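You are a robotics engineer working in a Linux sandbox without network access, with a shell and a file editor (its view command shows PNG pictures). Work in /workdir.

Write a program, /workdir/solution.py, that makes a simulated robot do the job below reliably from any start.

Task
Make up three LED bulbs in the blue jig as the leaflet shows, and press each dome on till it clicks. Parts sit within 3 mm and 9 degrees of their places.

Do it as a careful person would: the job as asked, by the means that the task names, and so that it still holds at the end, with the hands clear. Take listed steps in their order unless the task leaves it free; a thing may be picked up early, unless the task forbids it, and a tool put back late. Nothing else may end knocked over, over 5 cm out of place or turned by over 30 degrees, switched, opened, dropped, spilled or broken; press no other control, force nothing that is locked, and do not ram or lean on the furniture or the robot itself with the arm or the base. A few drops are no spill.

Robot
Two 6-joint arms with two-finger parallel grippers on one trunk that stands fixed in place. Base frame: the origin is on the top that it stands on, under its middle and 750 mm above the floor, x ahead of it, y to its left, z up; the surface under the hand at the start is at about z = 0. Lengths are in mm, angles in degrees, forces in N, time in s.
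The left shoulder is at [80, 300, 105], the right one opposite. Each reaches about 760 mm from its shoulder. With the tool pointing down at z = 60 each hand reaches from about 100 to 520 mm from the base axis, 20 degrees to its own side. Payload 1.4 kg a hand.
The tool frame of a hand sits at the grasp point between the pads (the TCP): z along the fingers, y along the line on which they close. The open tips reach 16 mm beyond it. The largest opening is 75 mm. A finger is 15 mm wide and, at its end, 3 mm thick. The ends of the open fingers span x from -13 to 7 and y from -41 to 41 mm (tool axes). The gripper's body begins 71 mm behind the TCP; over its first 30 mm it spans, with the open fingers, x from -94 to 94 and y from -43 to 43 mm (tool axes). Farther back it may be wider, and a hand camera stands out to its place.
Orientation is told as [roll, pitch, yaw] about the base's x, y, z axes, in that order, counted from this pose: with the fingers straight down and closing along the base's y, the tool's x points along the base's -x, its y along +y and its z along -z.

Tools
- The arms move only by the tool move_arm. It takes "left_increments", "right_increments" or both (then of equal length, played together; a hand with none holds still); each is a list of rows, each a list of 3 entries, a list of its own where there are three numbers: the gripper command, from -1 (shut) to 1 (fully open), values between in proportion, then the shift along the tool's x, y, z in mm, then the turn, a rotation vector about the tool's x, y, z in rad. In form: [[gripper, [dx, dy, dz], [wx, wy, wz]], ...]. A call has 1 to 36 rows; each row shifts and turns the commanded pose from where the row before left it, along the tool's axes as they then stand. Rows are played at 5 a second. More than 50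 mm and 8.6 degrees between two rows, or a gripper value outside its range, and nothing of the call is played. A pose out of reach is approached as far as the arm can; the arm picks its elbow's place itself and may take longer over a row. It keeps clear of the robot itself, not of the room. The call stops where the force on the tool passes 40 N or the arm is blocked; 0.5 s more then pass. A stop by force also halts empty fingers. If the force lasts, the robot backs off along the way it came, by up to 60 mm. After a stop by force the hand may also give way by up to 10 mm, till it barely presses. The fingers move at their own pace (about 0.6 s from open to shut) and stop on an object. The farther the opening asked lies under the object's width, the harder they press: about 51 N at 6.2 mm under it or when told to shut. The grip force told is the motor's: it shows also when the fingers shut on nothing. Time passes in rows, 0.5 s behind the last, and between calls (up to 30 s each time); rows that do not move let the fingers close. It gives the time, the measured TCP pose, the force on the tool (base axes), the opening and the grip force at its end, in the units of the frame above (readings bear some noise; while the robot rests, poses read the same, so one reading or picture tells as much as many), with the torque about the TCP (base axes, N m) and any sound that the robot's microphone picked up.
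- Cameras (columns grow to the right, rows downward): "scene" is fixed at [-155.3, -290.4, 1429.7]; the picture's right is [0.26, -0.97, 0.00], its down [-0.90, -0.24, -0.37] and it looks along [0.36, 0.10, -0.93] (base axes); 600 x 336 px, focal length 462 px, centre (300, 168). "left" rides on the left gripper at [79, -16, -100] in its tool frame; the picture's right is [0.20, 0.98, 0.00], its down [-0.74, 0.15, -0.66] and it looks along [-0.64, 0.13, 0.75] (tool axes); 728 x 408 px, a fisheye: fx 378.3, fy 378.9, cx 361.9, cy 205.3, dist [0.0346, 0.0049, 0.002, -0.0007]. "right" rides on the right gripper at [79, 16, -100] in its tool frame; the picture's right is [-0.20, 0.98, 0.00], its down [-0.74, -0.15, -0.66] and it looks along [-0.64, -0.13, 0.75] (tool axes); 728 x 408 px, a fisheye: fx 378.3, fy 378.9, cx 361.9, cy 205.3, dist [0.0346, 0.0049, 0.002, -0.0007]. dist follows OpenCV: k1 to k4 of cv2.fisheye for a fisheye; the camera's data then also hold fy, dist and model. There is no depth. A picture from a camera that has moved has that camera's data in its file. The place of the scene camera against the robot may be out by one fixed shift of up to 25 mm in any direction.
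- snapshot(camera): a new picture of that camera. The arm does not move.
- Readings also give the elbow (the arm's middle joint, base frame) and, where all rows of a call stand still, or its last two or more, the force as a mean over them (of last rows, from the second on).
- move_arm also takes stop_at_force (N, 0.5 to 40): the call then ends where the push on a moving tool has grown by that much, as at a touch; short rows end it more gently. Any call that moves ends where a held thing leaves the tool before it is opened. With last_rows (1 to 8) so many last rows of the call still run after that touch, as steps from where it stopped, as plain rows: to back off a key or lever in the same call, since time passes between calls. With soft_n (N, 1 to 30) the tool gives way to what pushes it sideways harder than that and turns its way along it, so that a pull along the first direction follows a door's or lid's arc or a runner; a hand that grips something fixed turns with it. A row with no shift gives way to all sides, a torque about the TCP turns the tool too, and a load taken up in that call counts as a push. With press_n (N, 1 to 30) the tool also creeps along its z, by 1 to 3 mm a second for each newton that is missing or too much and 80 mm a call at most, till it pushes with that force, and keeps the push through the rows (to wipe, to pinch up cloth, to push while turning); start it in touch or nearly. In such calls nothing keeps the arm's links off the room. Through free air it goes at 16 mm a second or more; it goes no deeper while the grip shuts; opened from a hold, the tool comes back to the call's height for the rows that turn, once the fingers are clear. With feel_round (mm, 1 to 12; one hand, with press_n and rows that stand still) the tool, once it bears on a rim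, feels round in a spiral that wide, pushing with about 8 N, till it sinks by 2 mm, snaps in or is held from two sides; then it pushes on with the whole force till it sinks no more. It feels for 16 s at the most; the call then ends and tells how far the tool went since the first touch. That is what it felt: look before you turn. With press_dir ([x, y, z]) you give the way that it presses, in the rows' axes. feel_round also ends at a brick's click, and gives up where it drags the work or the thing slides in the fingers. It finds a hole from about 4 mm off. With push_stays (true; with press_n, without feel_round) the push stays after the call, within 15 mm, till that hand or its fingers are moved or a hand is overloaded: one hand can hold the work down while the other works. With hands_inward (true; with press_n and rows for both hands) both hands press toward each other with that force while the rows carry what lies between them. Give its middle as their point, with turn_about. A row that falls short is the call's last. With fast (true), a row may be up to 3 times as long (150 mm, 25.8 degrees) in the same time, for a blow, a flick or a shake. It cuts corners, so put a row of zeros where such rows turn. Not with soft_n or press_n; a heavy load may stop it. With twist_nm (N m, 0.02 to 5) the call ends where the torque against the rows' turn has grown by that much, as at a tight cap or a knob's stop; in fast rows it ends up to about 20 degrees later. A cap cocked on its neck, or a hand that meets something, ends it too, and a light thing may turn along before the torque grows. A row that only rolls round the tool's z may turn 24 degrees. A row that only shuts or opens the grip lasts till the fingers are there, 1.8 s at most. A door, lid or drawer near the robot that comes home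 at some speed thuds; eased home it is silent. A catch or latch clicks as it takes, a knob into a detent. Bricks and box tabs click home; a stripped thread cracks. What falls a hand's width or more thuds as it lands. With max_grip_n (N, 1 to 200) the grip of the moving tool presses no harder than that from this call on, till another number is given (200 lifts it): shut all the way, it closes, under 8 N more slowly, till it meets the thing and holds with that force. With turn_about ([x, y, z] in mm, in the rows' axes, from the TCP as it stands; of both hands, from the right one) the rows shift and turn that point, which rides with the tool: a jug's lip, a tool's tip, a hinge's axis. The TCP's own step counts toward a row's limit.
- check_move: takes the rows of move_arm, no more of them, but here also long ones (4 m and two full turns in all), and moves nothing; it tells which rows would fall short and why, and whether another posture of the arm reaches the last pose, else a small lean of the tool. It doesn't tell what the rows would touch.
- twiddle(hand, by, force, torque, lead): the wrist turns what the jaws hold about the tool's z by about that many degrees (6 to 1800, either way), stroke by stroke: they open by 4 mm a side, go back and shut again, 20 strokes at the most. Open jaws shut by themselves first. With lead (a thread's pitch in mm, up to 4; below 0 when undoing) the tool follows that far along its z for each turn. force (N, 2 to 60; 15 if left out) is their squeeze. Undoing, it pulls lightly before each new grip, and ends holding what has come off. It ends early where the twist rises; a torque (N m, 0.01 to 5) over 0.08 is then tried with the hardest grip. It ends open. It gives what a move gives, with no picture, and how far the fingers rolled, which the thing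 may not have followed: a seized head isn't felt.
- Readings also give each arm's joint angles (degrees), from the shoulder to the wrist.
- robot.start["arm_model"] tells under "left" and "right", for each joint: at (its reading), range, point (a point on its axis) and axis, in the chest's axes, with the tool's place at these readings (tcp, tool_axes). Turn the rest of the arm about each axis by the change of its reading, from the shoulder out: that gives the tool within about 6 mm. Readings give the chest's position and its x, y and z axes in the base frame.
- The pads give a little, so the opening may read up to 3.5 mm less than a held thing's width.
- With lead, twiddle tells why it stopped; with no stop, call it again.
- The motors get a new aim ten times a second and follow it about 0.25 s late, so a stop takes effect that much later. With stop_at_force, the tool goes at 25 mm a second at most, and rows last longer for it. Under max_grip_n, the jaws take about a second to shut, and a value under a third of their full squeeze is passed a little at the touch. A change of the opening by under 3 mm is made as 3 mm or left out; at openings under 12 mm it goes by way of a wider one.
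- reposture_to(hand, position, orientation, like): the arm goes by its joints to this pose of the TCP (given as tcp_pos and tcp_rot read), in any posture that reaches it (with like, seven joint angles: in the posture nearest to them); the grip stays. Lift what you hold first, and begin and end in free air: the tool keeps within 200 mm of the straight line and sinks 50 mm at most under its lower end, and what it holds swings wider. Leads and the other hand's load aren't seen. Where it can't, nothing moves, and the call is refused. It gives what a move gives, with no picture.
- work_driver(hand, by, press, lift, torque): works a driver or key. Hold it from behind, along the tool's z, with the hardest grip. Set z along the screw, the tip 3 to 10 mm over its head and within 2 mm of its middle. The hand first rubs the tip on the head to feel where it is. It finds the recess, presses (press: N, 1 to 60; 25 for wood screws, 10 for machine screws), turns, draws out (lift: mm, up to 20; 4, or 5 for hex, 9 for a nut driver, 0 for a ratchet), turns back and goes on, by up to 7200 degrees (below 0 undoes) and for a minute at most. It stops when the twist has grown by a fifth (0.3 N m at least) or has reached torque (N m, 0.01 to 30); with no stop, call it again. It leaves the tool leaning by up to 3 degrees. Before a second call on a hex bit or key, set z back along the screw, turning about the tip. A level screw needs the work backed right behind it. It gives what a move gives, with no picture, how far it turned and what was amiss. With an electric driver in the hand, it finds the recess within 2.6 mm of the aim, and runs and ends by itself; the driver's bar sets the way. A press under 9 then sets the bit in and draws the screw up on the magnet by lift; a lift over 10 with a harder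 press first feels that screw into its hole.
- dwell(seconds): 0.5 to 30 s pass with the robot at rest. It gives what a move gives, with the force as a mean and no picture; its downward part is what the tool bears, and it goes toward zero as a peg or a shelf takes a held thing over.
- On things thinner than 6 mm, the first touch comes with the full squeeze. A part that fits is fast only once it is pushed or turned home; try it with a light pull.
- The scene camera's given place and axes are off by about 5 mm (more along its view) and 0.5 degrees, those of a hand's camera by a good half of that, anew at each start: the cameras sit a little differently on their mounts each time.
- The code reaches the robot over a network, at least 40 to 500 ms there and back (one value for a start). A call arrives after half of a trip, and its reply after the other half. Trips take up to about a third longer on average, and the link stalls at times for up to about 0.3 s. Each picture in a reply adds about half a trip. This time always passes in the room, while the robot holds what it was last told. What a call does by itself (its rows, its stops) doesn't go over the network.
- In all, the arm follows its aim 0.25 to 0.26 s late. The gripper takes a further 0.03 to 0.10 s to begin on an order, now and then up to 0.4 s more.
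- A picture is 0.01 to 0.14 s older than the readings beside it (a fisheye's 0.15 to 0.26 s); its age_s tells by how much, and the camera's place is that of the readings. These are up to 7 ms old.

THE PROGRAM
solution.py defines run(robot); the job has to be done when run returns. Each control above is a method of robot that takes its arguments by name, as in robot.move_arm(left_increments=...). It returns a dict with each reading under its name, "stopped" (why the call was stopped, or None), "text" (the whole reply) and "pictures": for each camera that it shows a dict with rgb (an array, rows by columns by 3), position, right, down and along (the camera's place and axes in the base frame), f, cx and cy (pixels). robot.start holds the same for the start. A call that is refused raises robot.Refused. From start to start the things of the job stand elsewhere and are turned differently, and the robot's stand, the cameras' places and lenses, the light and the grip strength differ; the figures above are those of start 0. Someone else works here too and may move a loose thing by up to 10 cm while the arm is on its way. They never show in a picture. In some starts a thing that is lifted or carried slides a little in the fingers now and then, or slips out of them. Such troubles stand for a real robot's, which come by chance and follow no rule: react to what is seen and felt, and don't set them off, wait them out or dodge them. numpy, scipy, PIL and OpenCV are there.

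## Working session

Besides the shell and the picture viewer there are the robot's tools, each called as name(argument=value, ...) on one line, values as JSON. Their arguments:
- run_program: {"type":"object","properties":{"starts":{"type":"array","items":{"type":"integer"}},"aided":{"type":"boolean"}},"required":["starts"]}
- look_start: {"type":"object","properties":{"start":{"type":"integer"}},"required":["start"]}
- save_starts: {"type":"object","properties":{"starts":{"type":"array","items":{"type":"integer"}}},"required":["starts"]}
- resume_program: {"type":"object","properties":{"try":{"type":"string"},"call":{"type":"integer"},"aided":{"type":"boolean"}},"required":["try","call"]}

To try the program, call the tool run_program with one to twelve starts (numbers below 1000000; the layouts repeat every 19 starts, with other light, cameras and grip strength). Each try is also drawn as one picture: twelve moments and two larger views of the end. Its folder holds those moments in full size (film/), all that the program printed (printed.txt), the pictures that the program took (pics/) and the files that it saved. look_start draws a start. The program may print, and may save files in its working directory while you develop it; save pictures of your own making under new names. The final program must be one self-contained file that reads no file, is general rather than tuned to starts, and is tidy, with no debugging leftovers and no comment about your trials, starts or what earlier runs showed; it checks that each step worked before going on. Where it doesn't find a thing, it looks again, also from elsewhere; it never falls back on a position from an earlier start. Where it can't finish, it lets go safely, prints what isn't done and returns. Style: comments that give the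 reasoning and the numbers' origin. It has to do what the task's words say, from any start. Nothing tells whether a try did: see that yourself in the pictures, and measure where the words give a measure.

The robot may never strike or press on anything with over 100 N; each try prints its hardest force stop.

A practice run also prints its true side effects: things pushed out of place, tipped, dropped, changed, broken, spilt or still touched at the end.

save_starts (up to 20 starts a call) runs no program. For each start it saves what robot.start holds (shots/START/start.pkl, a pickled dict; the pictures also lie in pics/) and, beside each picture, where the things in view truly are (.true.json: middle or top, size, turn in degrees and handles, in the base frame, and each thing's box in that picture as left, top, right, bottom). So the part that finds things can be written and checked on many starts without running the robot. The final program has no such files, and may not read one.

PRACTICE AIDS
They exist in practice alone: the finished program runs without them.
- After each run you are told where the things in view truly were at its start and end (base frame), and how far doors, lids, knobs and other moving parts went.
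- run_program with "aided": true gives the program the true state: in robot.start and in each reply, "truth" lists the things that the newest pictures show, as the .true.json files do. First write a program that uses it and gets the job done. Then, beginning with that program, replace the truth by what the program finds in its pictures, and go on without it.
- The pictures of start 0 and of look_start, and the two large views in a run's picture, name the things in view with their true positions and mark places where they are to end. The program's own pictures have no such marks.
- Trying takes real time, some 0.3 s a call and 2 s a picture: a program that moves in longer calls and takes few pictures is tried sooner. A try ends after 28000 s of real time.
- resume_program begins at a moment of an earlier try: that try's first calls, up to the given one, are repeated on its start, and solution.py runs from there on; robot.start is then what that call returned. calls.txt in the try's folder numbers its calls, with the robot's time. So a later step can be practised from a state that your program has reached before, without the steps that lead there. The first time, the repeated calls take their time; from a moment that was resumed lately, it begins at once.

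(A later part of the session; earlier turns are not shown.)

View /workdir/runs/002_start1/pics/000_scene.png

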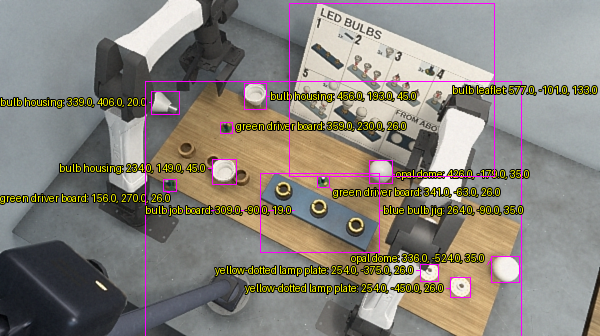

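```bash
cd /workdir; python3 -c "
import json,pickle
for s in range(19):
    d=json.load(open(f'shots/{s}/pics/000_scene.true.json'))
    st=pickle.load(open(f'shots/{s}/start.pkl','rb'))
    p=st['pictures']['scene']
    print('---',s,p['position'],p['f'],p['rgb'].shape, st['left_tcp_pos'],st['right_tcp_pos'])
    for t in sorted(d['things'],key=lambda t:t['name']):
        print('  ',t['name'][:12].ljust(12),t['centre'],t['size'],t['yaw'],t['tilt'],t['foot_top_z'], {k:v for k,v in t.items() if k not in('name','centre','size','yaw','tilt','foot_top_z','box')} or '')
" > /tmp/lay.txt; head -c 29000 /tmp/lay.txt
```

```text
--- 0 [-155.3 -290.4 1429.7] 461.6 (336, 600, 3) [395.4, 295.4, 107.7] [398.3, -294.5, 123.5]
   blue bulb ji [314.0, -190.0, 35.0] [280.0, 75.0, 46.0] -90.0 0 [12.0, 58.0] 
   bulb housing [219.0, 10.0, 45.0] [56.0, 56.0, 66.0] -36.0 0 [12.0, 78.0] 
   bulb housing [484.0, 147.0, 45.0] [56.0, 56.0, 66.0] 123.0 0 [12.0, 78.0] 
   bulb housing [405.0, 246.0, 45.0] [56.0, 56.0, 66.0] 159.0 0 [12.0, 78.0] 
   bulb job boa [359.0, -190.0, 19.0] [880.0, 310.0, 37.0] -90.0 0 [0.0, 37.0] 
   bulb leaflet [626.0, -209.0, 133.0] [420.0, 193.0, 265.0] -90.0 0 [0.0, 265.0] 
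   green driver [485.0, 31.0, 26.0] [31.0, 31.0, 27.0] -47.0 0 [12.0, 39.0] 
   green driver [244.0, -104.0, 26.0] [31.0, 31.0, 27.0] -107.0 0 [12.0, 39.0] 
   green driver [229.0, 237.0, 26.0] [31.0, 31.0, 27.0] 66.0 0 [12.0, 39.0] 
   opal dome    [430.0, -220.0, 35.0] [57.0, 57.0, 45.0] -148.0 0 [12.0, 57.0] 
   opal dome    [436.0, -542.0, 35.0] [57.0, 57.0, 45.0] 166.0 0 [12.0, 57.0] 
   opal dome    [366.0, -629.0, 35.0] [57.0, 57.0, 45.0] 64.0 0 [12.0, 57.0] 
   yellow-dotte [304.0, -400.0, 26.0] [44.0, 42.0, 12.0] -90.0 0 [20.0, 32.0] 
   yellow-dotte [304.0, -475.0, 26.0] [44.0, 42.0, 12.0] -90.0 0 [20.0, 32.0] 
   yellow-dotte [304.0, -550.0, 26.0] [44.0, 42.0, 12.0] -90.0 0 [20.0, 32.0] 
--- 1 [ -73.3 -231.2 1094.7] 461.6 (336, 600, 3) [397.4, 295.1, 113.4] [397.3, -294.6, 119.7]
   blue bulb ji [264.0, -90.0, 35.0] [280.0, 75.0, 46.0] -90.0 0 [12.0, 58.0] 
   bulb housing [234.0, 149.0, 45.0] [56.0, 56.0, 66.0] 82.0 0 [12.0, 78.0] 
   bulb housing [339.0, 406.0, 20.0] [56.0, 56.0, 66.0] -168.0 74 [-20.0, 59.0] 
   bulb housing [456.0, 193.0, 45.0] [56.0, 56.0, 66.0] -64.0 0 [12.0, 78.0] 
   bulb job boa [309.0, -90.0, 19.0] [880.0, 310.0, 37.0] -90.0 0 [0.0, 37.0] 
   bulb leaflet [577.0, -101.0, 133.0] [420.0, 193.0, 265.0] -91.0 0 [0.0, 265.0] 
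   green driver [341.0, -63.0, 26.0] [31.0, 31.0, 27.0] 9.0 0 [12.0, 39.0] 
   green driver [359.0, 230.0, 26.0] [31.0, 31.0, 27.0] 106.0 0 [12.0, 39.0] 
   green driver [156.0, 270.0, 26.0] [31.0, 31.0, 27.0] -175.0 0 [12.0, 39.0] 
   opal dome    [426.0, -179.0, 35.0] [57.0, 57.0, 45.0] -16.0 0 [12.0, 57.0] 
   opal dome    [338.0, -335.0, 35.0] [57.0, 57.0, 45.0] 50.0 0 [12.0, 57.0] 
   opal dome    [336.0, -524.0, 35.0] [57.0, 57.0, 45.0] 40.0 0 [12.0, 57.0] 
   yellow-dotte [254.0, -300.0, 26.0] [44.0, 42.0, 12.0] -90.0 0 [20.0, 32.0] 
   yellow-dotte [254.0, -375.0, 26.0] [44.0, 42.0, 12.0] -90.0 0 [20.0, 32.0] 
   yellow-dotte [254.0, -450.0, 26.0] [44.0, 42.0, 12.0] -90.0 0 [20.0, 32.0] 
--- 2 [ -843.3 -2519.2   704.1] 461.6 (336, 600, 3) [393.4, 294.6, 114.7] [397.5, -295.0, 118.7]
   blue bulb ji [314.0, -90.0, 35.0] [280.0, 75.0, 46.0] -90.0 0 [12.0, 58.0] 
   bulb housing [418.0, 254.0, 45.0] [56.0, 56.0, 66.0] 48.0 0 [12.0, 78.0] 
   bulb housing [221.0, 131.0, 45.0] [56.0, 56.0, 66.0] -58.0 0 [12.0, 78.0] 
   bulb housing [276.0, 310.0, 45.0] [56.0, 56.0, 66.0] 51.0 0 [12.0, 78.0] 
   bulb job boa [359.0, -90.0, 19.0] [880.0, 310.0, 37.0] -90.0 0 [0.0, 37.0] 
   bulb leaflet [621.0, -90.0, 133.0] [420.0, 193.0, 265.0] -90.0 0 [0.0, 265.0] 
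   fan job boar [244.0, -90.0, -187.0] [880.0, 370.0, 26.0] -90.0 0 [-200.0, -174.0] 
   green driver [417.0, -48.0, 26.0] [31.0, 31.0, 27.0] 34.0 0 [12.0, 39.0] 
   green driver [384.0, 163.0, 26.0] [31.0, 31.0, 27.0] 160.0 0 [12.0, 39.0] 
   green driver [422.0, 375.0, 9.0] [31.0, 31.0, 27.0] 33.0 113 [-15.0, 34.0] 
   opal dome    [466.0, -142.0, 35.0] [57.0, 57.0, 45.0] -99.0 0 [12.0, 57.0] 
   opal dome    [376.0, -335.0, 35.0] [57.0, 57.0, 45.0] 103.0 0 [12.0, 57.0] 
   opal dome    [492.0, -374.0, 35.0] [57.0, 57.0, 45.0] -129.0 0 [12.0, 57.0] 
   yellow-dotte [304.0, -300.0, 26.0] [44.0, 42.0, 12.0] -90.0 0 [20.0, 32.0] 
   yellow-dotte [304.0, -375.0, 26.0] [44.0, 42.0, 12.0] -90.0 0 [20.0, 32.0] 
   yellow-dotte [304.0, -450.0, 26.0] [44.0, 42.0, 12.0] -90.0 0 [20.0, 32.0] 
--- 3 [ -613.1 -1618.8  1499.1] 461.6 (336, 600, 3) [396.8, 295.8, 112.7] [397.0, -295.2, 119.3]
   blue bulb ji [264.0, -140.0, 35.0] [280.0, 75.0, 46.0] -90.0 0 [12.0, 58.0] 
   bulb housing [158.0, 211.0, 45.0] [56.0, 56.0, 66.0] -121.0 0 [12.0, 78.0] 
   bulb housing [174.0, -125.0, 45.0] [56.0, 56.0, 66.0] -150.0 0 [12.0, 78.0] 
   bulb housing [198.0, 71.0, 45.0] [56.0, 56.0, 66.0] 26.0 0 [12.0, 78.0] 
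   bulb job boa [309.0, -140.0, 19.0] [880.0, 310.0, 37.0] -90.0 0 [0.0, 37.0] 
   bulb leaflet [577.0, -145.0, 133.0] [420.0, 193.0, 265.0] -91.0 0 [0.0, 265.0] 
   green driver [419.0, -99.0, 26.0] [31.0, 31.0, 27.0] 95.0 0 [12.0, 39.0] 
   green driver [337.0, 275.0, 26.0] [31.0, 31.0, 27.0] -155.0 0 [12.0, 39.0] 
   green driver [430.0, 257.0, 26.0] [31.0, 31.0, 27.0] -61.0 0 [12.0, 39.0] 
   opal dome    [399.0, -280.0, 35.0] [57.0, 57.0, 45.0] 132.0 0 [12.0, 57.0] 
   opal dome    [159.0, -385.0, 35.0] [57.0, 57.0, 45.0] 65.0 0 [12.0, 57.0] 
   opal dome    [175.0, -262.0, 35.0] [57.0, 57.0, 45.0] -10.0 0 [12.0, 57.0] 
   yellow-dotte [254.0, -350.0, 26.0] [44.0, 42.0, 12.0] -90.0 0 [20.0, 32.0] 
   yellow-dotte [254.0, -425.0, 26.0] [44.0, 42.0, 12.0] -90.0 0 [20.0, 32.0] 
   yellow-dotte [254.0, -500.0, 26.0] [44.0, 42.0, 12.0] -90.0 0 [20.0, 32.0] 
--- 4 [  56.5 -114.5 1134.5] 440.9 (336, 600, 3) [396.5, 294.9, 125.0] [260.0, -479.7, 123.3]
   blue bulb ji [314.0, -190.0, 35.0] [280.0, 75.0, 46.0] -90.0 0 [12.0, 58.0] 
   bulb housing [211.0, 81.0, 45.0] [56.0, 56.0, 66.0] 84.0 0 [12.0, 78.0] 
   bulb housing [478.0, 124.0, 45.0] [56.0, 56.0, 66.0] -172.0 0 [12.0, 78.0] 
   bulb housing [330.0, 246.0, 45.0] [56.0, 56.0, 66.0] 91.0 0 [12.0, 78.0] 
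   bulb job boa [359.0, -190.0, 19.0] [880.0, 310.0, 37.0] -90.0 0 [0.0, 37.0] 
   green driver [401.0, -36.0, 26.0] [31.0, 31.0, 27.0] 97.0 0 [12.0, 39.0] 
   green driver [429.0, 51.0, 26.0] [31.0, 31.0, 27.0] 167.0 0 [12.0, 39.0] 
   green driver [481.0, 194.0, 26.0] [31.0, 31.0, 27.0] 175.0 0 [12.0, 39.0] 
   new armature [219.0, -910.0, 78.0] [41.0, 41.0, 136.0] -90.0 0 [10.0, 146.0] 
   opal dome    [425.0, -330.0, 35.0] [57.0, 57.0, 45.0] 152.0 0 [12.0, 57.0] 
   opal dome    [447.0, -463.0, 35.0] [57.0, 57.0, 45.0] 104.0 0 [12.0, 57.0] 
   opal dome    [444.0, -582.0, 35.0] [57.0, 57.0, 45.0] -72.0 0 [12.0, 57.0] 
   wooden armat [219.0, -910.0, 12.0] [60.0, 60.0, 24.0] -90.0 0 [0.0, 24.0] 
   yellow-dotte [304.0, -400.0, 26.0] [44.0, 42.0, 12.0] -90.0 0 [20.0, 32.0] 
   yellow-dotte [304.0, -475.0, 26.0] [44.0, 42.0, 12.0] -90.0 0 [20.0, 32.0] 
   yellow-dotte [304.0, -550.0, 26.0] [44.0, 42.0, 12.0] -90.0 0 [20.0, 32.0] 
--- 5 [  60.6 -339.4 1097.8] 340.4 (336, 600, 3) [397.9, 295.3, 108.0] [396.6, -295.6, 119.1]
   blue bulb ji [314.0, -90.0, 35.0] [280.0, 75.0, 46.0] -90.0 0 [12.0, 58.0] 
   bulb housing [229.0, 103.0, 45.0] [56.0, 56.0, 66.0] 122.0 0 [12.0, 78.0] 
   bulb housing [398.0, 394.0, 20.0] [56.0, 56.0, 66.0] 23.0 74 [-27.0, 66.0] 
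   bulb housing [261.0, 334.0, 45.0] [56.0, 56.0, 66.0] 179.0 0 [12.0, 78.0] 
   bulb job boa [359.0, -90.0, 19.0] [880.0, 310.0, 37.0] -90.0 0 [0.0, 37.0] 
   bulb leaflet [625.0, -43.0, 133.0] [420.0, 193.0, 265.0] -90.0 0 [0.0, 265.0] 
   green driver [432.0, -8.0, 26.0] [31.0, 31.0, 27.0] 177.0 0 [12.0, 39.0] 
   green driver [495.0, 142.0, 26.0] [31.0, 31.0, 27.0] -178.0 0 [12.0, 39.0] 
   green driver [339.0, 273.0, 26.0] [31.0, 31.0, 27.0] 139.0 0 [12.0, 39.0] 
   opal dome    [437.0, -206.0, 35.0] [57.0, 57.0, 45.0] -43.0 0 [12.0, 57.0] 
   opal dome    [288.0, -546.0, 30.0] [57.0, 57.0, 45.0] -177.0 22 [-2.0, 63.0] 
   opal dome    [430.0, -380.0, 35.0] [57.0, 57.0, 45.0] -29.0 0 [12.0, 57.0] 
   yellow-dotte [304.0, -300.0, 26.0] [44.0, 42.0, 12.0] -90.0 0 [20.0, 32.0] 
   yellow-dotte [304.0, -375.0, 26.0] [44.0, 42.0, 12.0] -90.0 0 [20.0, 32.0] 
   yellow-dotte [304.0, -450.0, 26.0] [44.0, 42.0, 12.0] -90.0 0 [20.0, 32.0] 
--- 6 [ -736.  -1649.7  1513.8] 461.6 (336, 600, 3) [396.8, 295.1, 112.5] [396.9, -295.5, 119.1]
   blue bulb ji [314.0, -190.0, 35.0] [280.0, 75.0, 46.0] -90.0 0 [12.0, 58.0] 
   bulb housing [234.0, 38.0, 45.0] [56.0, 56.0, 66.0] 91.0 0 [12.0, 78.0] 
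   bulb housing [458.0, 221.0, 45.0] [56.0, 56.0, 66.0] -110.0 0 [12.0, 78.0] 
   bulb housing [306.0, 265.0, 33.0] [56.0, 56.0, 66.0] 53.0 0 [0.0, 66.0] 
   bulb job boa [359.0, -190.0, 19.0] [880.0, 310.0, 37.0] -90.0 0 [0.0, 37.0] 
   bulb leaflet [626.0, -201.0, 133.0] [420.0, 193.0, 265.0] -91.0 0 [0.0, 265.0] 
   green driver [465.0, -236.0, 26.0] [31.0, 31.0, 27.0] -112.0 0 [12.0, 39.0] 
   green driver [430.0, 79.0, 26.0] [31.0, 31.0, 27.0] 86.0 0 [12.0, 39.0] 
   green driver [458.0, 134.0, 26.0] [31.0, 31.0, 27.0] -149.0 0 [12.0, 39.0] 
   opal dome    [420.0, -343.0, 35.0] [57.0, 57.0, 45.0] -151.0 0 [12.0, 57.0] 
   opal dome    [325.0, -645.0, 30.0] [57.0, 57.0, 45.0] 126.0 23 [-6.0, 67.0] 
   opal dome    [218.0, -504.0, 35.0] [57.0, 57.0, 45.0] 39.0 0 [12.0, 57.0] 
   yellow-dotte [304.0, -400.0, 26.0] [44.0, 42.0, 12.0] -90.0 0 [20.0, 32.0] 
   yellow-dotte [304.0, -475.0, 26.0] [44.0, 42.0, 12.0] -90.0 0 [20.0, 32.0] 
   yellow-dotte [304.0, -550.0, 26.0] [44.0, 42.0, 12.0] -90.0 0 [20.0, 32.0] 
--- 7 [-258.8 -765.6 1240.1] 461.6 (336, 600, 3) [396.8, 295.1, 112.7] [226.6, -506.8, 118.1]
   blue bulb ji [314.0, -190.0, 35.0] [280.0, 75.0, 46.0] -90.0 0 [12.0, 58.0] 
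   bulb housing [220.0, -47.0, 45.0] [56.0, 56.0, 66.0] -158.0 0 [12.0, 78.0] 
   bulb housing [216.0, 38.0, 45.0] [56.0, 56.0, 66.0] 100.0 0 [12.0, 78.0] 
   bulb housing [221.0, 183.0, 45.0] [56.0, 56.0, 66.0] 55.0 0 [12.0, 78.0] 
   bulb job boa [359.0, -190.0, 19.0] [880.0, 310.0, 37.0] -90.0 0 [0.0, 37.0] 
   green driver [458.0, -21.0, 26.0] [31.0, 31.0, 27.0] -16.0 0 [12.0, 39.0] 
   green driver [440.0, 230.0, 26.0] [31.0, 31.0, 27.0] 119.0 0 [12.0, 39.0] 
   green driver [378.0, 170.0, 26.0] [31.0, 31.0, 27.0] -99.0 0 [12.0, 39.0] 
   new armature [219.0, -910.0, 78.0] [41.0, 41.0, 136.0] -90.0 0 [10.0, 146.0] 
   opal dome    [444.0, -276.0, 35.0] [57.0, 57.0, 45.0] -133.0 0 [12.0, 57.0] 
   opal dome    [503.0, -545.0, 35.0] [57.0, 57.0, 45.0] 113.0 0 [12.0, 57.0] 
   opal dome    [211.0, -531.0, 35.0] [57.0, 57.0, 45.0] -29.0 0 [12.0, 57.0] 
   wooden armat [219.0, -910.0, 12.0] [60.0, 60.0, 24.0] -90.0 0 [0.0, 24.0] 
   yellow-dotte [304.0, -400.0, 26.0] [44.0, 42.0, 12.0] -90.0 0 [20.0, 32.0] 
   yellow-dotte [304.0, -475.0, 26.0] [44.0, 42.0, 12.0] -90.0 0 [20.0, 32.0] 
   yellow-dotte [304.0, -550.0, 26.0] [44.0, 42.0, 12.0] -90.0 0 [20.0, 32.0] 
--- 8 [ -562.  -1358.7  1115.4] 461.6 (336, 600, 3) [392.3, 294.7, 113.7] [262.0, -475.9, 117.2]
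   blue bulb ji [314.0, -190.0, 35.0] [280.0, 75.0, 46.0] -90.0 0 [12.0, 58.0] 
   bulb housing [388.0, 155.0, 45.0] [56.0, 56.0, 66.0] -169.0 0 [12.0, 78.0] 
   bulb housing [474.0, 119.0, 45.0] [56.0, 56.0, 66.0] -157.0 0 [12.0, 78.0] 
   bulb housing [268.0, 77.0, 45.0] [56.0, 56.0, 66.0] 132.0 0 [12.0, 78.0] 
   bulb job boa [359.0, -190.0, 19.0] [880.0, 310.0, 37.0] -90.0 0 [0.0, 37.0] 
   green driver [415.0, -19.0, 26.0] [31.0, 31.0, 27.0] 165.0 0 [12.0, 39.0] 
   green driver [423.0, 46.0, 26.0] [31.0, 31.0, 27.0] -82.0 0 [12.0, 39.0] 
   green driver [316.0, 264.0, 19.0] [31.0, 31.0, 27.0] 138.0 32 [-4.0, 42.0] 
   new armature [219.0, -910.0, 78.0] [41.0, 41.0, 136.0] -90.0 0 [10.0, 146.0] 
   opal dome    [417.0, -202.0, 35.0] [57.0, 57.0, 45.0] 1.0 0 [12.0, 57.0] 
   opal dome    [366.0, -650.0, 29.0] [57.0, 57.0, 45.0] -95.0 18 [-2.0, 61.0] 
   opal dome    [487.0, -602.0, 35.0] [57.0, 57.0, 45.0] 57.0 0 [12.0, 57.0] 
   wooden armat [219.0, -910.0, 12.0] [60.0, 60.0, 24.0] -90.0 0 [0.0, 24.0] 
   yellow-dotte [304.0, -400.0, 26.0] [44.0, 42.0, 12.0] -90.0 0 [20.0, 32.0] 
   yellow-dotte [304.0, -475.0, 26.0] [44.0, 42.0, 12.0] -90.0 0 [20.0, 32.0] 
   yellow-dotte [304.0, -550.0, 26.0] [44.0, 42.0, 12.0] -90.0 0 [20.0, 32.0] 
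--- 9 [-14.4 426.8 933.2] 382.7 (336, 600, 3) [395.7, 295.2, 112.5] [396.7, -295.6, 118.9]
   blue bulb ji [314.0, -40.0, 35.0] [280.0, 75.0, 46.0] -90.0 0 [12.0, 58.0] 
   bulb housing [345.0, 369.0, 45.0] [56.0, 56.0, 66.0] 104.0 0 [12.0, 78.0] 
   bulb housing [234.0, 139.0, 45.0] [56.0, 56.0, 66.0] 0.0 0 [12.0, 78.0] 
   bulb housing [466.0, 337.0, 45.0] [56.0, 56.0, 66.0] 89.0 0 [12.0, 78.0] 
   bulb job boa [359.0, -40.0, 19.0] [880.0, 310.0, 37.0] -90.0 0 [0.0, 37.0] 
   bulb leaflet [621.0, -40.0, 133.0] [420.0, 193.0, 265.0] -90.0 0 [0.0, 265.0] 
   green driver [423.0, 105.0, 26.0] [31.0, 31.0, 27.0] -110.0 0 [12.0, 39.0] 
   green driver [238.0, -36.0, 26.0] [31.0, 31.0, 27.0] 163.0 0 [12.0, 39.0] 
   green driver [505.0, 204.0, 26.0] [31.0, 31.0, 27.0] -96.0 0 [12.0, 39.0] 
   opal dome    [433.0, -171.0, 35.0] [57.0, 57.0, 45.0] 33.0 0 [12.0, 57.0] 
   opal dome    [341.0, -493.0, 31.0] [57.0, 57.0, 45.0] 50.0 25 [-6.0, 68.0] 
   opal dome    [506.0, -326.0, 35.0] [57.0, 57.0, 45.0] 81.0 0 [12.0, 57.0] 
   yellow-dotte [304.0, -250.0, 26.0] [44.0, 42.0, 12.0] -90.0 0 [20.0, 32.0] 
   yellow-dotte [304.0, -325.0, 26.0] [44.0, 42.0, 12.0] -90.0 0 [20.0, 32.0] 
   yellow-dotte [304.0, -400.0, 26.0] [44.0, 42.0, 12.0] -90.0 0 [20.0, 32.0] 
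--- 10 [-261.2  399.6  815. ] 461.6 (336, 600, 3) [395.9, 295.4, 117.5] [396.9, -296.4, 118.8]
   blue bulb ji [314.0, -90.0, 35.0] [280.0, 75.0, 46.0] -90.0 0 [12.0, 58.0] 
   bulb housing [209.0, -15.0, 45.0] [56.0, 56.0, 66.0] -55.0 0 [12.0, 78.0] 
   bulb housing [253.0, 223.0, 45.0] [56.0, 56.0, 66.0] 106.0 0 [12.0, 78.0] 
   bulb housing [478.0, 217.0, 45.0] [56.0, 56.0, 66.0] -133.0 0 [12.0, 78.0] 
   bulb job boa [359.0, -90.0, 19.0] [880.0, 310.0, 37.0] -90.0 0 [0.0, 37.0] 
   bulb leaflet [621.0, -90.0, 133.0] [420.0, 193.0, 265.0] -90.0 0 [0.0, 265.0] 
   green driver [489.0, -25.0, 26.0] [31.0, 31.0, 27.0] -31.0 0 [12.0, 39.0] 
   green driver [336.0, 345.0, 26.0] [31.0, 31.0, 27.0] -148.0 0 [12.0, 39.0] 
   green driver [335.0, 177.0, 26.0] [31.0, 31.0, 27.0] 10.0 0 [12.0, 39.0] 
   opal dome    [410.0, -221.0, 35.0] [57.0, 57.0, 45.0] 113.0 0 [12.0, 57.0] 
   opal dome    [221.0, -193.0, 35.0] [57.0, 57.0, 45.0] -19.0 0 [12.0, 57.0] 
   opal dome    [365.0, -550.0, 29.0] [57.0, 57.0, 45.0] 95.0 18 [-2.0, 61.0] 
   yellow-dotte [304.0, -300.0, 26.0] [44.0, 42.0, 12.0] -90.0 0 [20.0, 32.0] 
   yellow-dotte [304.0, -375.0, 26.0] [44.0, 42.0, 12.0] -90.0 0 [20.0, 32.0] 
   yellow-dotte [304.0, -450.0, 26.0] [44.0, 42.0, 12.0] -90.0 0 [20.0, 32.0] 
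--- 11 [-245.  -921.6  394.6] 461.6 (336, 600, 3) [397.0, 295.6, 112.9] [397.7, -295.5, 119.3]
   blue bulb ji [314.0, -190.0, 35.0] [280.0, 75.0, 46.0] -90.0 0 [12.0, 58.0] 
   bulb housing [213.0, -216.0, 45.0] [56.0, 56.0, 66.0] 16.0 0 [12.0, 78.0] 
   bulb housing [211.0, 46.0, 45.0] [56.0, 56.0, 66.0] 93.0 0 [12.0, 78.0] 
   bulb housing [330.0, 204.0, 45.0] [56.0, 56.0, 66.0] -163.0 0 [12.0, 78.0] 
   bulb job boa [359.0, -190.0, 19.0] [880.0, 310.0, 37.0] -90.0 0 [0.0, 37.0] 
   bulb leaflet [621.0, -190.0, 133.0] [420.0, 193.0, 265.0] -90.0 0 [0.0, 265.0] 
   green driver [449.0, 0.0, 26.0] [31.0, 31.0, 27.0] 7.0 0 [12.0, 39.0] 
   green driver [381.0, 56.0, 26.0] [31.0, 31.0, 27.0] 40.0 0 [12.0, 39.0] 
   green driver [472.0, 77.0, 26.0] [31.0, 31.0, 27.0] -136.0 0 [12.0, 39.0] 
   opal dome    [460.0, -342.0, 35.0] [57.0, 57.0, 45.0] 166.0 0 [12.0, 57.0] 
   opal dome    [216.0, -319.0, 35.0] [57.0, 57.0, 45.0] -166.0 0 [12.0, 57.0] 
   opal dome    [497.0, -519.0, 35.0] [57.0, 57.0, 45.0] -102.0 0 [12.0, 57.0] 
   yellow-dotte [304.0, -400.0, 26.0] [44.0, 42.0, 12.0] -90.0 0 [20.0, 32.0] 
   yellow-dotte [304.0, -475.0, 26.0] [44.0, 42.0, 12.0] -90.0 0 [20.0, 32.0] 
   yellow-dotte [304.0, -550.0, 26.0] [44.0, 42.0, 12.0] -90.0 0 [20.0, 32.0] 
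--- 12 [ -113.9 -1340.4   553.1] 461.6 (336, 600, 3) [397.2, 294.9, 124.1] [395.3, -294.9, 125.6]
   blue bulb ji [314.0, -190.0, 35.0] [280.0, 75.0, 46.0] -90.0 0 [12.0, 58.0] 
   bulb housing [205.0, -121.0, 45.0] [56.0, 56.0, 66.0] 117.0 0 [12.0, 78.0] 
   bulb housing [445.0, 110.0, 45.0] [56.0, 56.0, 66.0] -150.0 0 [12.0, 78.0] 
   bulb job boa [359.0, -190.0, 19.0] [880.0, 310.0, 37.0] -90.0 0 [0.0, 37.0] 
   bulb leaflet [621.0, -190.0, 133.0] [420.0, 193.0, 265.0] -90.0 0 [0.0, 265.0] 
   green driver [460.0, -93.0, 26.0] [31.0, 31.0, 27.0] -80.0 0 [12.0, 39.0] 
   green driver [395.0, 282.0, 9.0] [31.0, 31.0, 27.0] -178.0 113 [-13.0, 31.0] 
   opal dome    [463.0, -242.0, 35.0] [57.0, 57.0, 45.0] -149.0 0 [12.0, 57.0] 
   opal dome    [408.0, -423.0, 35.0] [57.0, 57.0, 45.0] -168.0 0 [12.0, 57.0] 
   opal dome    [467.0, -536.0, 35.0] [57.0, 57.0, 45.0] -133.0 0 [12.0, 57.0] 
   yellow-dotte [304.0, -400.0, 26.0] [44.0, 42.0, 12.0] -90.0 0 [20.0, 32.0] 
   yellow-dotte [304.0, -475.0, 26.0] [44.0, 42.0, 12.0] -90.0 0 [20.0, 32.0] 
   yellow-dotte [304.0, -550.0, 26.0] [44.0, 42.0, 12.0] -90.0 0 [20.0, 32.0] 
--- 13 [ -834.9 -1388.6   537.4] 461.6 (336, 600, 3) [397.1, 295.9, 112.8] [397.5, -295.5, 118.9]
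   blue bulb ji [314.0, -190.0, 35.0] [280.0, 75.0, 46.0] -90.0 0 [12.0, 58.0] 
   bulb housing [392.0, 87.0, 45.0] [56.0, 56.0, 66.0] 99.0 0 [12.0, 78.0] 
   bulb housing [478.0, 119.0, 45.0] [56.0, 56.0, 66.0] 169.0 0 [12.0, 78.0] 
   bulb housing [278.0, 133.0, 45.0] [56.0, 56.0, 66.0] 75.0 0 [12.0, 78.0] 
   bulb job boa [359.0, -190.0, 19.0] [880.0, 310.0, 37.0] -90.0 0 [0.0, 37.0] 
   bulb leaflet [628.0, -158.0, 133.0] [420.0, 193.0, 265.0] -90.0 0 [0.0, 265.0] 
   fan job boar [244.0, -190.0, -187.0] [880.0, 370.0, 26.0] -90.0 0 [-200.0, -174.0] 
   green driver [444.0, -162.0, 26.0] [31.0, 31.0, 27.0] -61.0 0 [12.0, 39.0] 
   green driver [177.0, 152.0, 9.0] [31.0, 31.0, 27.0] 122.0 113 [-15.0, 34.0] 
   green driver [461.0, 203.0, 26.0] [31.0, 31.0, 27.0] -145.0 0 [12.0, 39.0] 
   opal dome    [409.0, -251.0, 35.0] [57.0, 57.0, 45.0] -52.0 0 [12.0, 57.0] 
   opal dome    [350.0, -627.0, 35.0] [57.0, 57.0, 45.0] 175.0 0 [12.0, 57.0] 
   opal dome    [489.0, -531.0, 35.0] [57.0, 57.0, 45.0] 111.0 0 [12.0, 57.0] 
   yellow-dotte [304.0, -400.0, 26.0] [44.0, 42.0, 12.0] -90.0 0 [20.0, 32.0] 
   yellow-dotte [304.0, -475.0, 26.0] [44.0, 42.0, 12.0] -90.0 0 [20.0, 32.0] 
   yellow-dotte [304.0, -550.0, 26.0] [44.0, 42.0, 12.0] -90.0 0 [20.0, 32.0] 
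--- 14 [-328.7 -981.  1533.5] 461.6 (336, 600, 3) [396.9, 295.4, 111.1] [397.1, -295.4, 118.8]
   blue bulb ji [314.0, -190.0, 35.0] [280.0, 75.0, 46.0] -90.0 0 [12.0, 58.0] 
   bulb housing [227.0, -56.0, 45.0] [56.0, 56.0, 66.0] 101.0 0 [12.0, 78.0] 
   bulb housing [212.0, 187.0, 45.0] [56.0, 56.0, 66.0] -178.0 0 [12.0, 78.0] 
   bulb housing [293.0, 133.0, 45.0] [56.0, 56.0, 66.0] -43.0 0 [12.0, 78.0] 
   bulb job boa [359.0, -190.0, 19.0] [880.0, 310.0, 37.0] -90.0 0 [0.0, 37.0] 
   bulb leaflet [621.0, -190.0, 133.0] [420.0, 193.0, 265.0] -90.0 0 [0.0, 265.0] 
   green driver [411.0, -113.0, 26.0] [31.0, 31.0, 27.0] -45.0 0 [12.0, 39.0] 
   green driver [226.0, -153.0, 26.0] [31.0, 31.0, 27.0] -108.0 0 [12.0, 39.0] 
   green driver [434.0, 180.0, 26.0] [31.0, 31.0, 27.0] 157.0 0 [12.0, 39.0] 
   opal dome    [433.0, -316.0, 35.0] [57.0, 57.0, 45.0] -175.0 0 [12.0, 57.0] 
   opal dome    [208.0, -487.0, 35.0] [57.0, 57.0, 45.0] -22.0 0 [12.0, 57.0] 
   opal dome    [450.0, -517.0, 35.0] [57.0, 57.0, 45.0] -64.0 0 [12.0, 57.0] 
   yellow-dotte [304.0, -400.0, 26.0] [44.0, 42.0, 12.0] -90.0 0 [20.0, 32.0] 
   yellow-dotte [304.0, -475.0, 26.0] [44.0, 42.0, 12.0] -90.0 0 [20.0, 32.0] 
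   yellow-dotte [304.0, -550.0, 26.0] [44.0, 42.0, 12.0] -90.0 0 [20.0, 32.0] 
--- 15 [-74.7  -3.9 608.1] 232.5 (336, 600, 3) [395.8, 295.3, 112.4] [396.3, -295.4, 119.0]
   blue bulb ji [314.0, -90.0, 35.0] [280.0, 75.0, 46.0] -90.0 0 [12.0, 58.0] 
   bulb housing [286.0, 382.0, 19.0] [56.0, 56.0, 66.0] 169.0 73 [-27.0, 66.0] 
   bulb housing [325.0, 251.0, 45.0] [56.0, 56.0, 66.0] 159.0 0 [12.0, 78.0] 
   bulb housing [408.0, 340.0, 45.0] [56.0, 56.0, 66.0] -98.0 0 [12.0, 78.0] 
   bulb job boa [359.0, -90.0, 19.0] [880.0, 310.0, 37.0] -90.0 0 [0.0, 37.0] 
   bulb leaflet [628.0, -49.0, 133.0] [420.0, 193.0, 265.0] -92.0 0 [0.0, 265.0] 
   green driver [472.0, 71.0, 26.0] [31.0, 31.0, 27.0] -78.0 0 [12.0, 39.0] 
   green driver [264.0, 186.0, 26.0] [31.0, 31.0, 27.0] -175.0 0 [12.0, 39.0] 
   green driver [489.0, 186.0, 26.0] [31.0, 31.0, 27.0] -94.0 0 [12.0, 39.0] 
   opal dome    [457.0, -312.0, 35.0] [57.0, 57.0, 45.0] 38.0 0 [12.0, 57.0] 
   opal dome    [235.0, -331.0, 35.0] [57.0, 57.0, 45.0] -105.0 0 [12.0, 57.0] 
   opal dome    [482.0, -421.0, 35.0] [57.0, 57.0, 45.0] 161.0 0 [12.0, 57.0] 
   yellow-dotte [304.0, -300.0, 26.0] [44.0, 42.0, 12.0] -90.0 0 [20.0, 32.0] 
   yellow-dotte [304.0, -375.0, 26.0] [44.0, 42.0, 12.0] -90.0 0 [20.0, 32.0] 
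   yellow-dotte [304.0, -450.0, 26.0] [44.0, 42.0, 12.0] -90.0 0 [20.0, 32.0] 
--- 16 [ -78.  -455.1 1367.5] 461.6 (336, 600, 3) [396.3, 295.5, 112.5] [398.2, -295.9, 118.7]
   blue bulb ji [314.0, -190.0, 35.0] [280.0, 75.0, 46.0] -90.0 0 [12.0, 58.0] 
   bulb housing [215.0, 110.0, 45.0] [56.0, 56.0, 66.0] 116.0 0 [12.0, 78.0] 
   bulb housing [226.0, 283.0, 20.0] [56.0, 56.0, 66.0] -166.0 74 [-26.0, 66.0] 
   bulb housing [210.0, -7.0, 45.0] [56.0, 56.0, 66.0] -40.0 0 [12.0, 78.0] 
   bulb job boa [359.0, -190.0, 19.0] [880.0, 310.0, 37.0] -90.0 0 [0.0, 37.0] 
   bulb leaflet [626.0, -234.0, 133.0] [420.0, 193.0, 265.0] -89.0 0 [0.0, 265.0] 
   green driver [454.0, -183.0, 26.0] [31.0, 31.0, 27.0] -174.0 0 [12.0, 39.0] 
   green driver [374.0, 218.0, 26.0] [31.0, 31.0, 27.0] 180.0 0 [12.0, 39.0] 
   green driver [485.0, 139.0, 26.0] [31.0, 31.0, 27.0] 163.0 0 [12.0, 39.0] 
   opal dome    [456.0, -312.0, 35.0] [57.0, 57.0, 45.0] -169.0 0 [12.0, 57.0] 
   opal dome    [212.0, -306.0, 35.0] [57.0, 57.0, 45.0] 75.0 0 [12.0, 57.0] 
   opal dome    [211.0, -439.0, 35.0] [57.0, 57.0, 45.0] 167.0 0 [12.0, 57.0] 
   yellow-dotte [304.0, -400.0, 26.0] [44.0, 42.0, 12.0] -90.0 0 [20.0, 32.0] 
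   yellow-dotte [304.0, -475.0, 26.0] [44.0, 42.0, 12.0] -90.0 0 [20.0, 32.0] 
   yellow-dotte [304.0, -550.0, 26.0] [44.0, 42.0, 12.0] -90.0 0 [20.0, 32.0] 
--- 17 [-452.5 -668.6 1064.7] 461.6 (336, 600, 3) [397.4, 294.9, 112.7] [398.6, -295.7, 118.9]
   blue bulb ji [264.0, 10.0, 35.0] [280.0, 75.0, 46.0] -90.0 0 [12.0, 58.0] 
   bulb housing [164.0, 63.0, 45.0] [56.0, 56.0, 66.0] -64.0 0 [12.0, 78.0] 
   bulb housing [177.0, 224.0, 45.0] [56.0, 56.0, 66.0] 178.0 0 [12.0, 78.0] 
   bulb housing [333.0, 465.0, 33.0] [56.0, 56.0, 66.0] 167.0 0 [0.0, 66.0] 
   bulb job boa [309.0, 10.0, 19.0] [880.0, 310.0, 37.0] -90.0 0 [0.0, 37.0] 
   bulb leaflet [582.0, 22.0, 133.0] [420.0, 193.0, 265.0] -91.0 0 [0.0, 265.0] 
   green driver [389.0, 191.0, 26.0] [31.0, 31.0, 27.0] -45.0 0 [12.0, 39.0] 
   green driver [346.0, 248.0, 26.0] [31.0, 31.0, 27.0] -29.0 0 [12.0, 39.0] 
   green driver [252.0, 448.0, 26.0] [31.0, 31.0, 27.0] 16.0 0 [12.0, 39.0] 
   opal dome    [371.0, -57.0, 35.0] [57.0, 57.0, 45.0] -172.0 0 [12.0, 57.0] 
   opal dome    [282.0, -423.0, 35.0] [57.0, 57.0, 45.0] -102.0 0 [12.0, 57.0] 
   yellow-dotte [254.0, -200.0, 26.0] [44.0, 42.0, 12.0] -90.0 0 [20.0, 32.0] 
   yellow-dotte [254.0, -275.0, 26.0] [44.0, 42.0, 12.0] -90.0 0 [20.0, 32.0] 
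   yellow-dotte [254.0, -350.0, 26.0] [44.0, 42.0, 12.0] -90.0 0 [20.0, 32.0] 
--- 18 [-240.9  350.3  834.8] 446.3 (336, 600, 3) [398.1, 295.0, 111.3] [254.7, -483.2, 117.3]
   blue bulb ji [314.0, -140.0, 35.0] [280.0, 75.0, 46.0] -90.0 0 [12.0, 58.0] 
   bulb housing [454.0, 147.0, 45.0] [56.0, 56.0, 66.0] 149.0 0 [12.0, 78.0] 
   bulb housing [229.0, -113.0, 45.0] [56.0, 56.0, 66.0] -83.0 0 [12.0, 78.0] 
   bulb housing [241.0, 214.0, 45.0] [56.0, 56.0, 66.0] 170.0 0 [12.0, 78.0] 
   bulb job boa [359.0, -140.0, 19.0] [880.0, 310.0, 37.0] -90.0 0 [0.0, 37.0] 
   green driver [392.0, -153.0, 26.0] [31.0, 31.0, 27.0] -180.0 0 [12.0, 39.0] 
   green driver [231.0, -45.0, 26.0] [31.0, 31.0, 27.0] 109.0 0 [12.0, 39.0] 
   green driver [303.0, 314.0, 19.0] [31.0, 31.0, 27.0] 12.0 33 [-2.0, 41.0] 
   new armature [219.0, -860.0, 78.0] [41.0, 41.0, 136.0] -90.0 0 [10.0, 146.0] 
   opal dome    [469.0, -208.0, 35.0] [57.0, 57.0, 45.0] 43.0 0 [12.0, 57.0] 
   opal dome    [369.0, -599.0, 29.0] [57.0, 57.0, 45.0] -159.0 19 [-4.0, 63.0] 
   opal dome    [465.0, -516.0, 35.0] [57.0, 57.0, 45.0] 136.0 0 [12.0, 57.0] 
   wooden armat [219.0, -860.0, 12.0] [60.0, 60.0, 24.0] -90.0 0 [0.0, 24.0] 
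   yellow-dotte [304.0, -350.0, 26.0] [44.0, 42.0, 12.0] -90.0 0 [20.0, 32.0] 
   yellow-dotte [304.0, -425.0, 26.0] [44.0, 42.0, 12.0] -90.0 0 [20.0, 32.0] 
   yellow-dotte [304.0, -500.0, 26.0] [44.0, 42.0, 12.0] -90.0 0 [20.0, 32.0] 
```

```bash
cd /workdir; mkdir -p v; python3 -c "
import cv2,numpy as np
ims=[cv2.imread(f'shots/{s}/pics/000_scene.png') for s in range(19)]
for i,im in enumerate(ims): cv2.putText(im,str(i),(5,25),0,0.9,(0,0,255),2)
ims.append(ims[0]*0)
cv2.imwrite('v/a.png',np.vstack([np.hstack(ims[i*3:i*3+3]) for i in range(3)]))
cv2.imwrite('v/b.png',np.vstack([np.hstack(ims[9+i*3:9+i*3+3]) for i in range(3)]))
"
```

```text
(no output)
```

View /workdir/v/a.png

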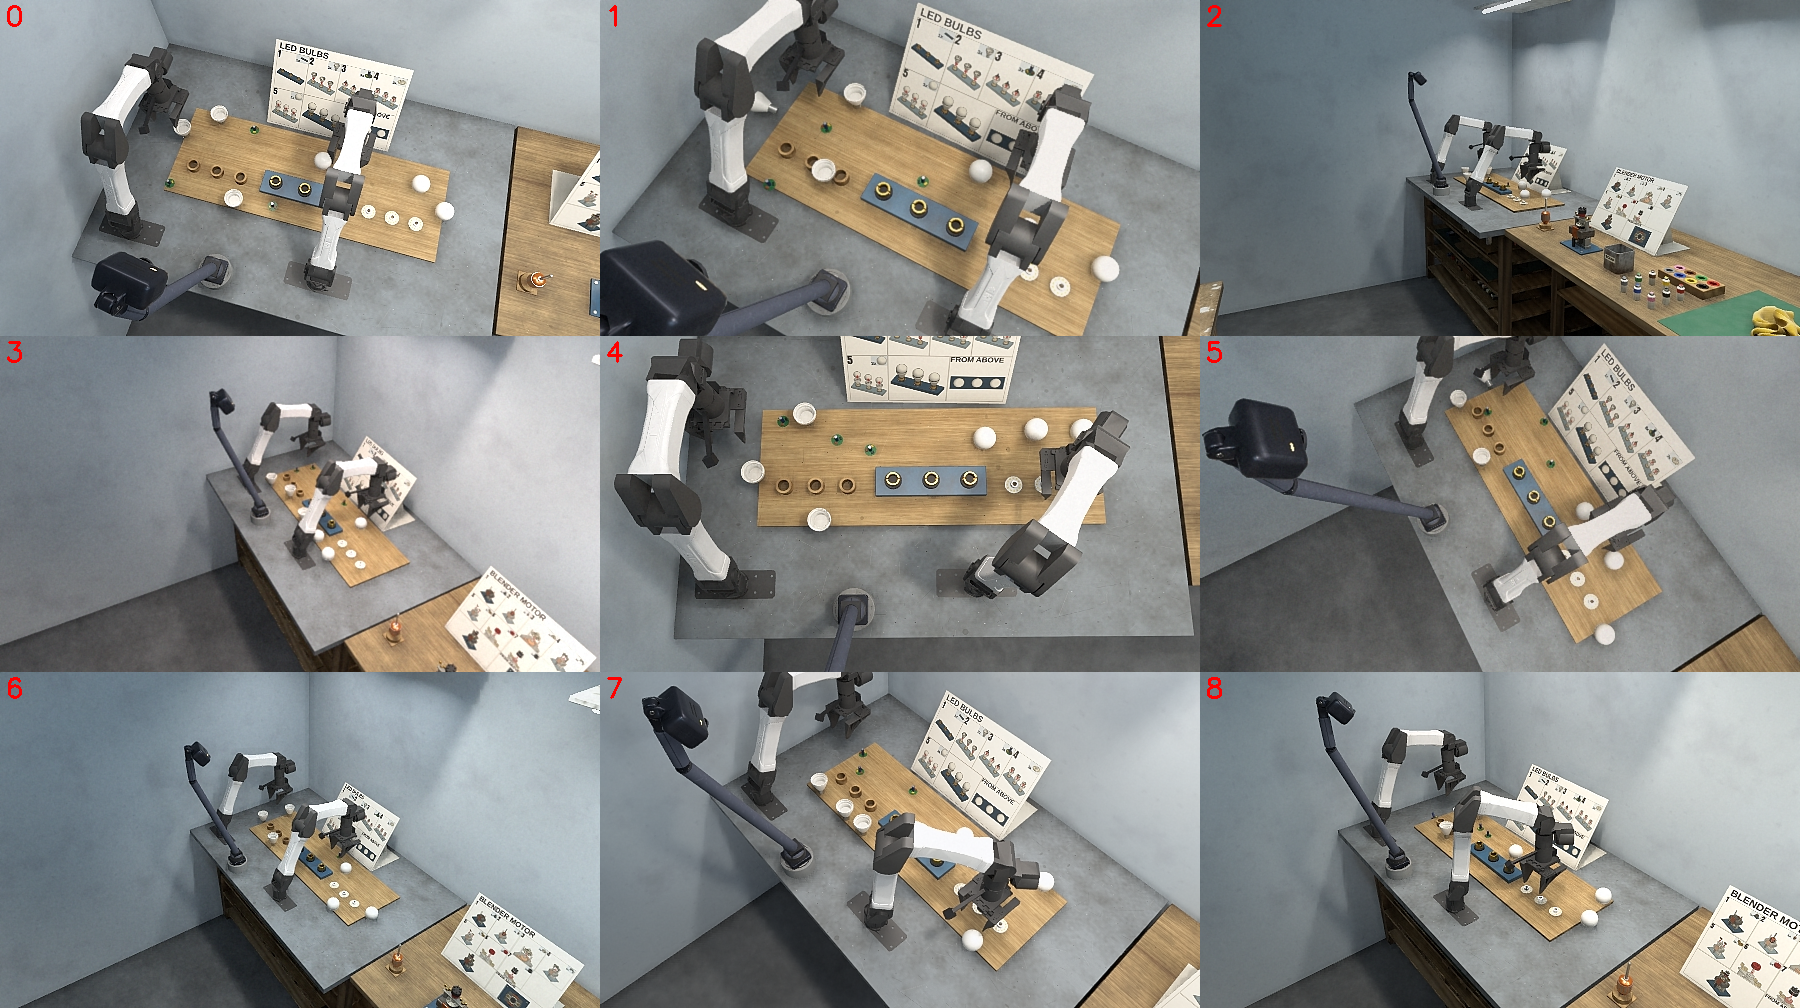

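View /workdir/v/b.png

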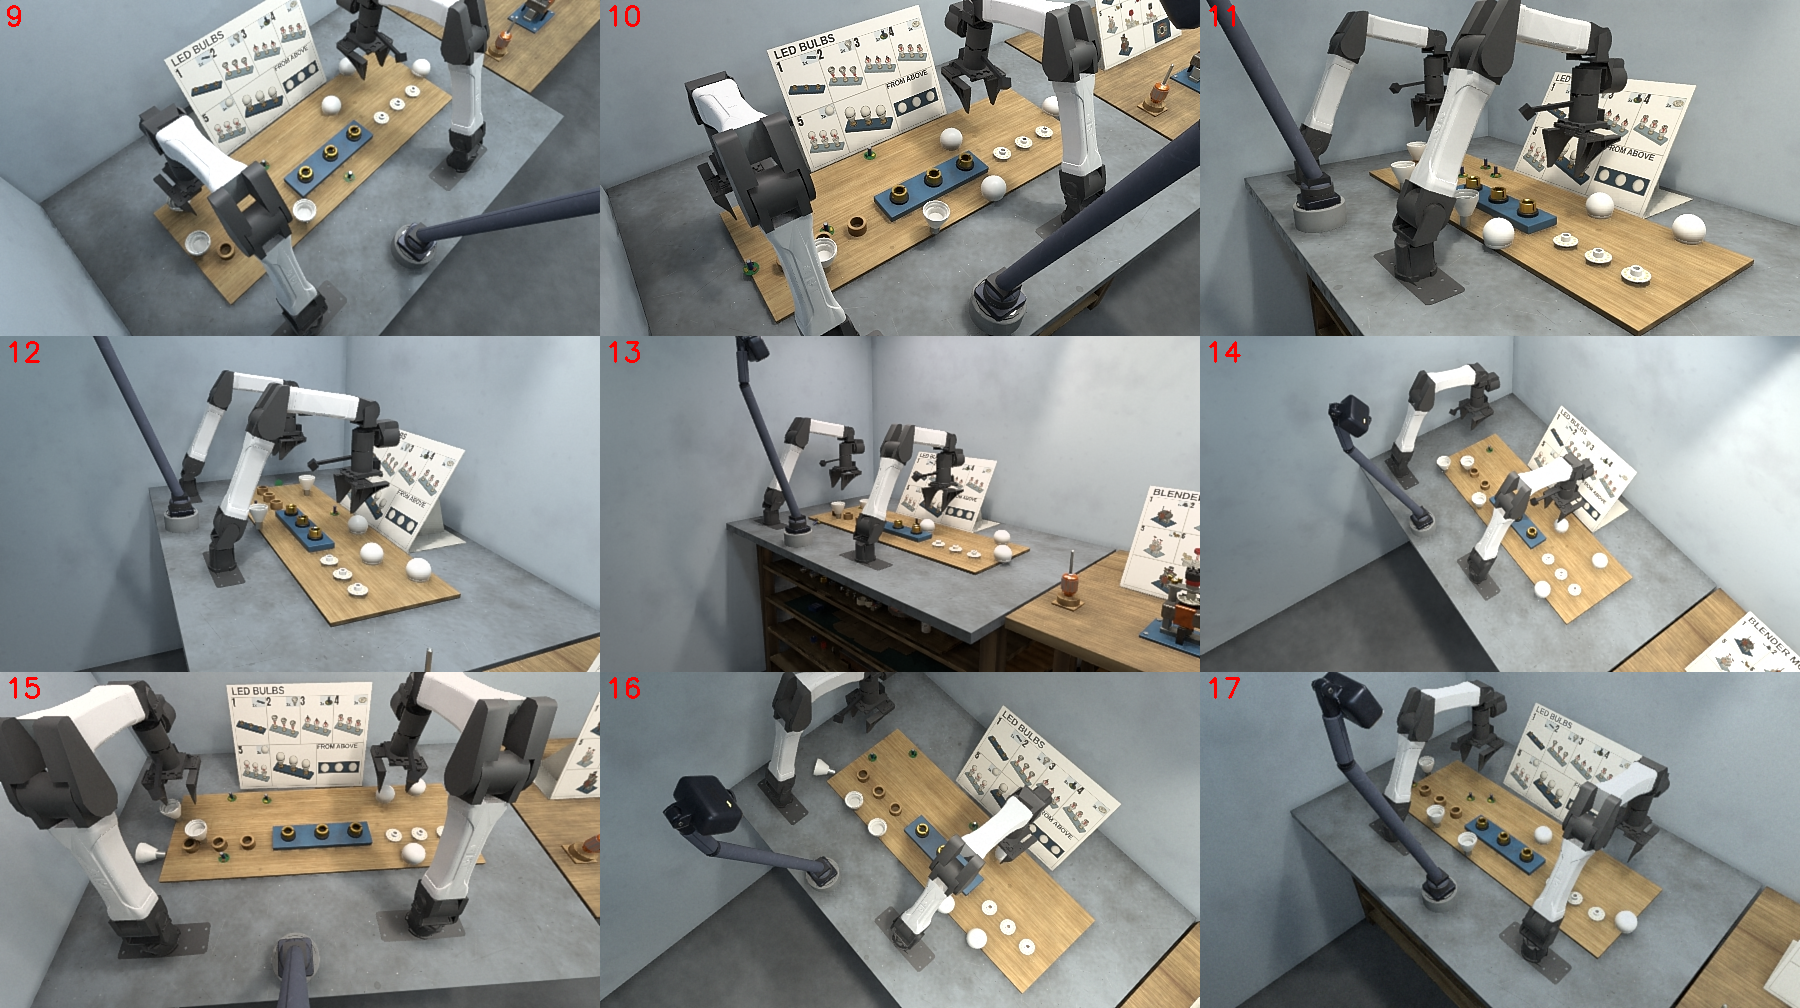

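```bash
cd /workdir; mkdir -p dev; cat > dev/base0.py <<'EOF'
import numpy as np, cv2, pickle, json
from scipy.spatial.transform import Rotation as Rot
DOWN=np.diag([-1.,1.,-1.])
def rpy2R(r): return Rot.from_euler('xyz',r,degrees=True).as_matrix()@DOWN
def R2rpy(R): return Rot.from_matrix(R@DOWN.T).as_euler('xyz',degrees=True)
class Bot:
    def __init__(s,robot):
        s.r=robot; s.last=robot.start; s.log=[]
        s.cmd={h:(np.array(robot.start[h+'_tcp_pos']),rpy2R(robot.start[h+'_tcp_rot'])) for h in('left','right')}
        s.g={'left':1.,'right':1.}
    def pose(s,h): return np.array(s.last[h+'_tcp_pos']),rpy2R(s.last[h+'_tcp_rot'])
    def rows(s,h,p,R,step=40,ang=7,base=None,hold=0):
        p0,R0=base or s.pose(h)
        rv=Rot.from_matrix(R0.T@R).as_rotvec()
        n=max(1,int(np.ceil(max(np.linalg.norm(p-p0)/step,np.degrees(np.linalg.norm(rv))/ang))))
        out=[];Rc=R0
        for i in range(n):
            out.append([s.g[h],list(map(float,Rc.T@(p-p0)/n)),list(map(float,rv/n))]); Rc=Rc@Rot.from_rotvec(rv/n).as_matrix()
        return out+[[s.g[h],[0,0,0],[0,0,0]]]*hold
    def go(s,h,p,rpy,**k):
        p=np.array(p,float)
        rows=s.rows(h,p,rpy2R(rpy),hold=k.pop('hold',0),step=k.pop('step',40))
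        s.last=s.r.move_arm(**{h+'_increments':rows},**k)
        print('go',h,p,rpy,'->',s.last[h+'_tcp_pos'],s.last[h+'_tcp_rot'],s.last[h+'_contact_force'],s.last['stopped'],list(s.last.get('pictures',{})),s.last['time'])
        return s.last
    def snap(s,c,name=None):
        r=s.r.snapshot(camera=c)
        s.log.append((name,{k:v for k,v in r.items()},{k:v for k,v in s.last.items() if k!='pictures'}))
        return r
    def save(s): pickle.dump(s.log,open('log.pkl','wb'))
EOF
cat dev/base0.py > solution.py; cat >> solution.py <<'EOF'
def run(robot):
    b=Bot(robot)
    print([a for a in dir(robot) if not a.startswith('_')])
    r=b.go('right',[380,-250,250],[0,0,0]); print(r['text']); print(r.keys())
    r=b.snap('right'); print(r['text']); print(r.keys()); print(r.get('truth'))
    b.go('right',[430,-220,200],[0,-35,0]); b.snap('right')
    b.go('right',[430,-120,250],[0,-35,0]); b.snap('right')
    b.go('right',[430,-300,250],[0,-35,0]); b.snap('right')
    b.go('right',[380,-190,140],[0,0,0]); b.snap('right')
    b.go('right',[314,-190,100],[0,0,0]); b.snap('right')
    b.go('right',[304,-400,60],[0,0,0]); b.snap('right')
    b.go('right',[436,-542,100],[0,0,0]); b.snap('right')
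    b.go('left',[405,246,130],[0,0,0]); b.snap('left')
    b.go('left',[229,237,130],[0,0,0]); b.snap('left')
    b.go('left',[229,237,60],[0,0,0]); b.snap('left')
    print(robot.check_move(right_increments=[[1,[0,500,0],[0,0,0]]]))
    b.save()
EOF
```

```text
(no output)
```

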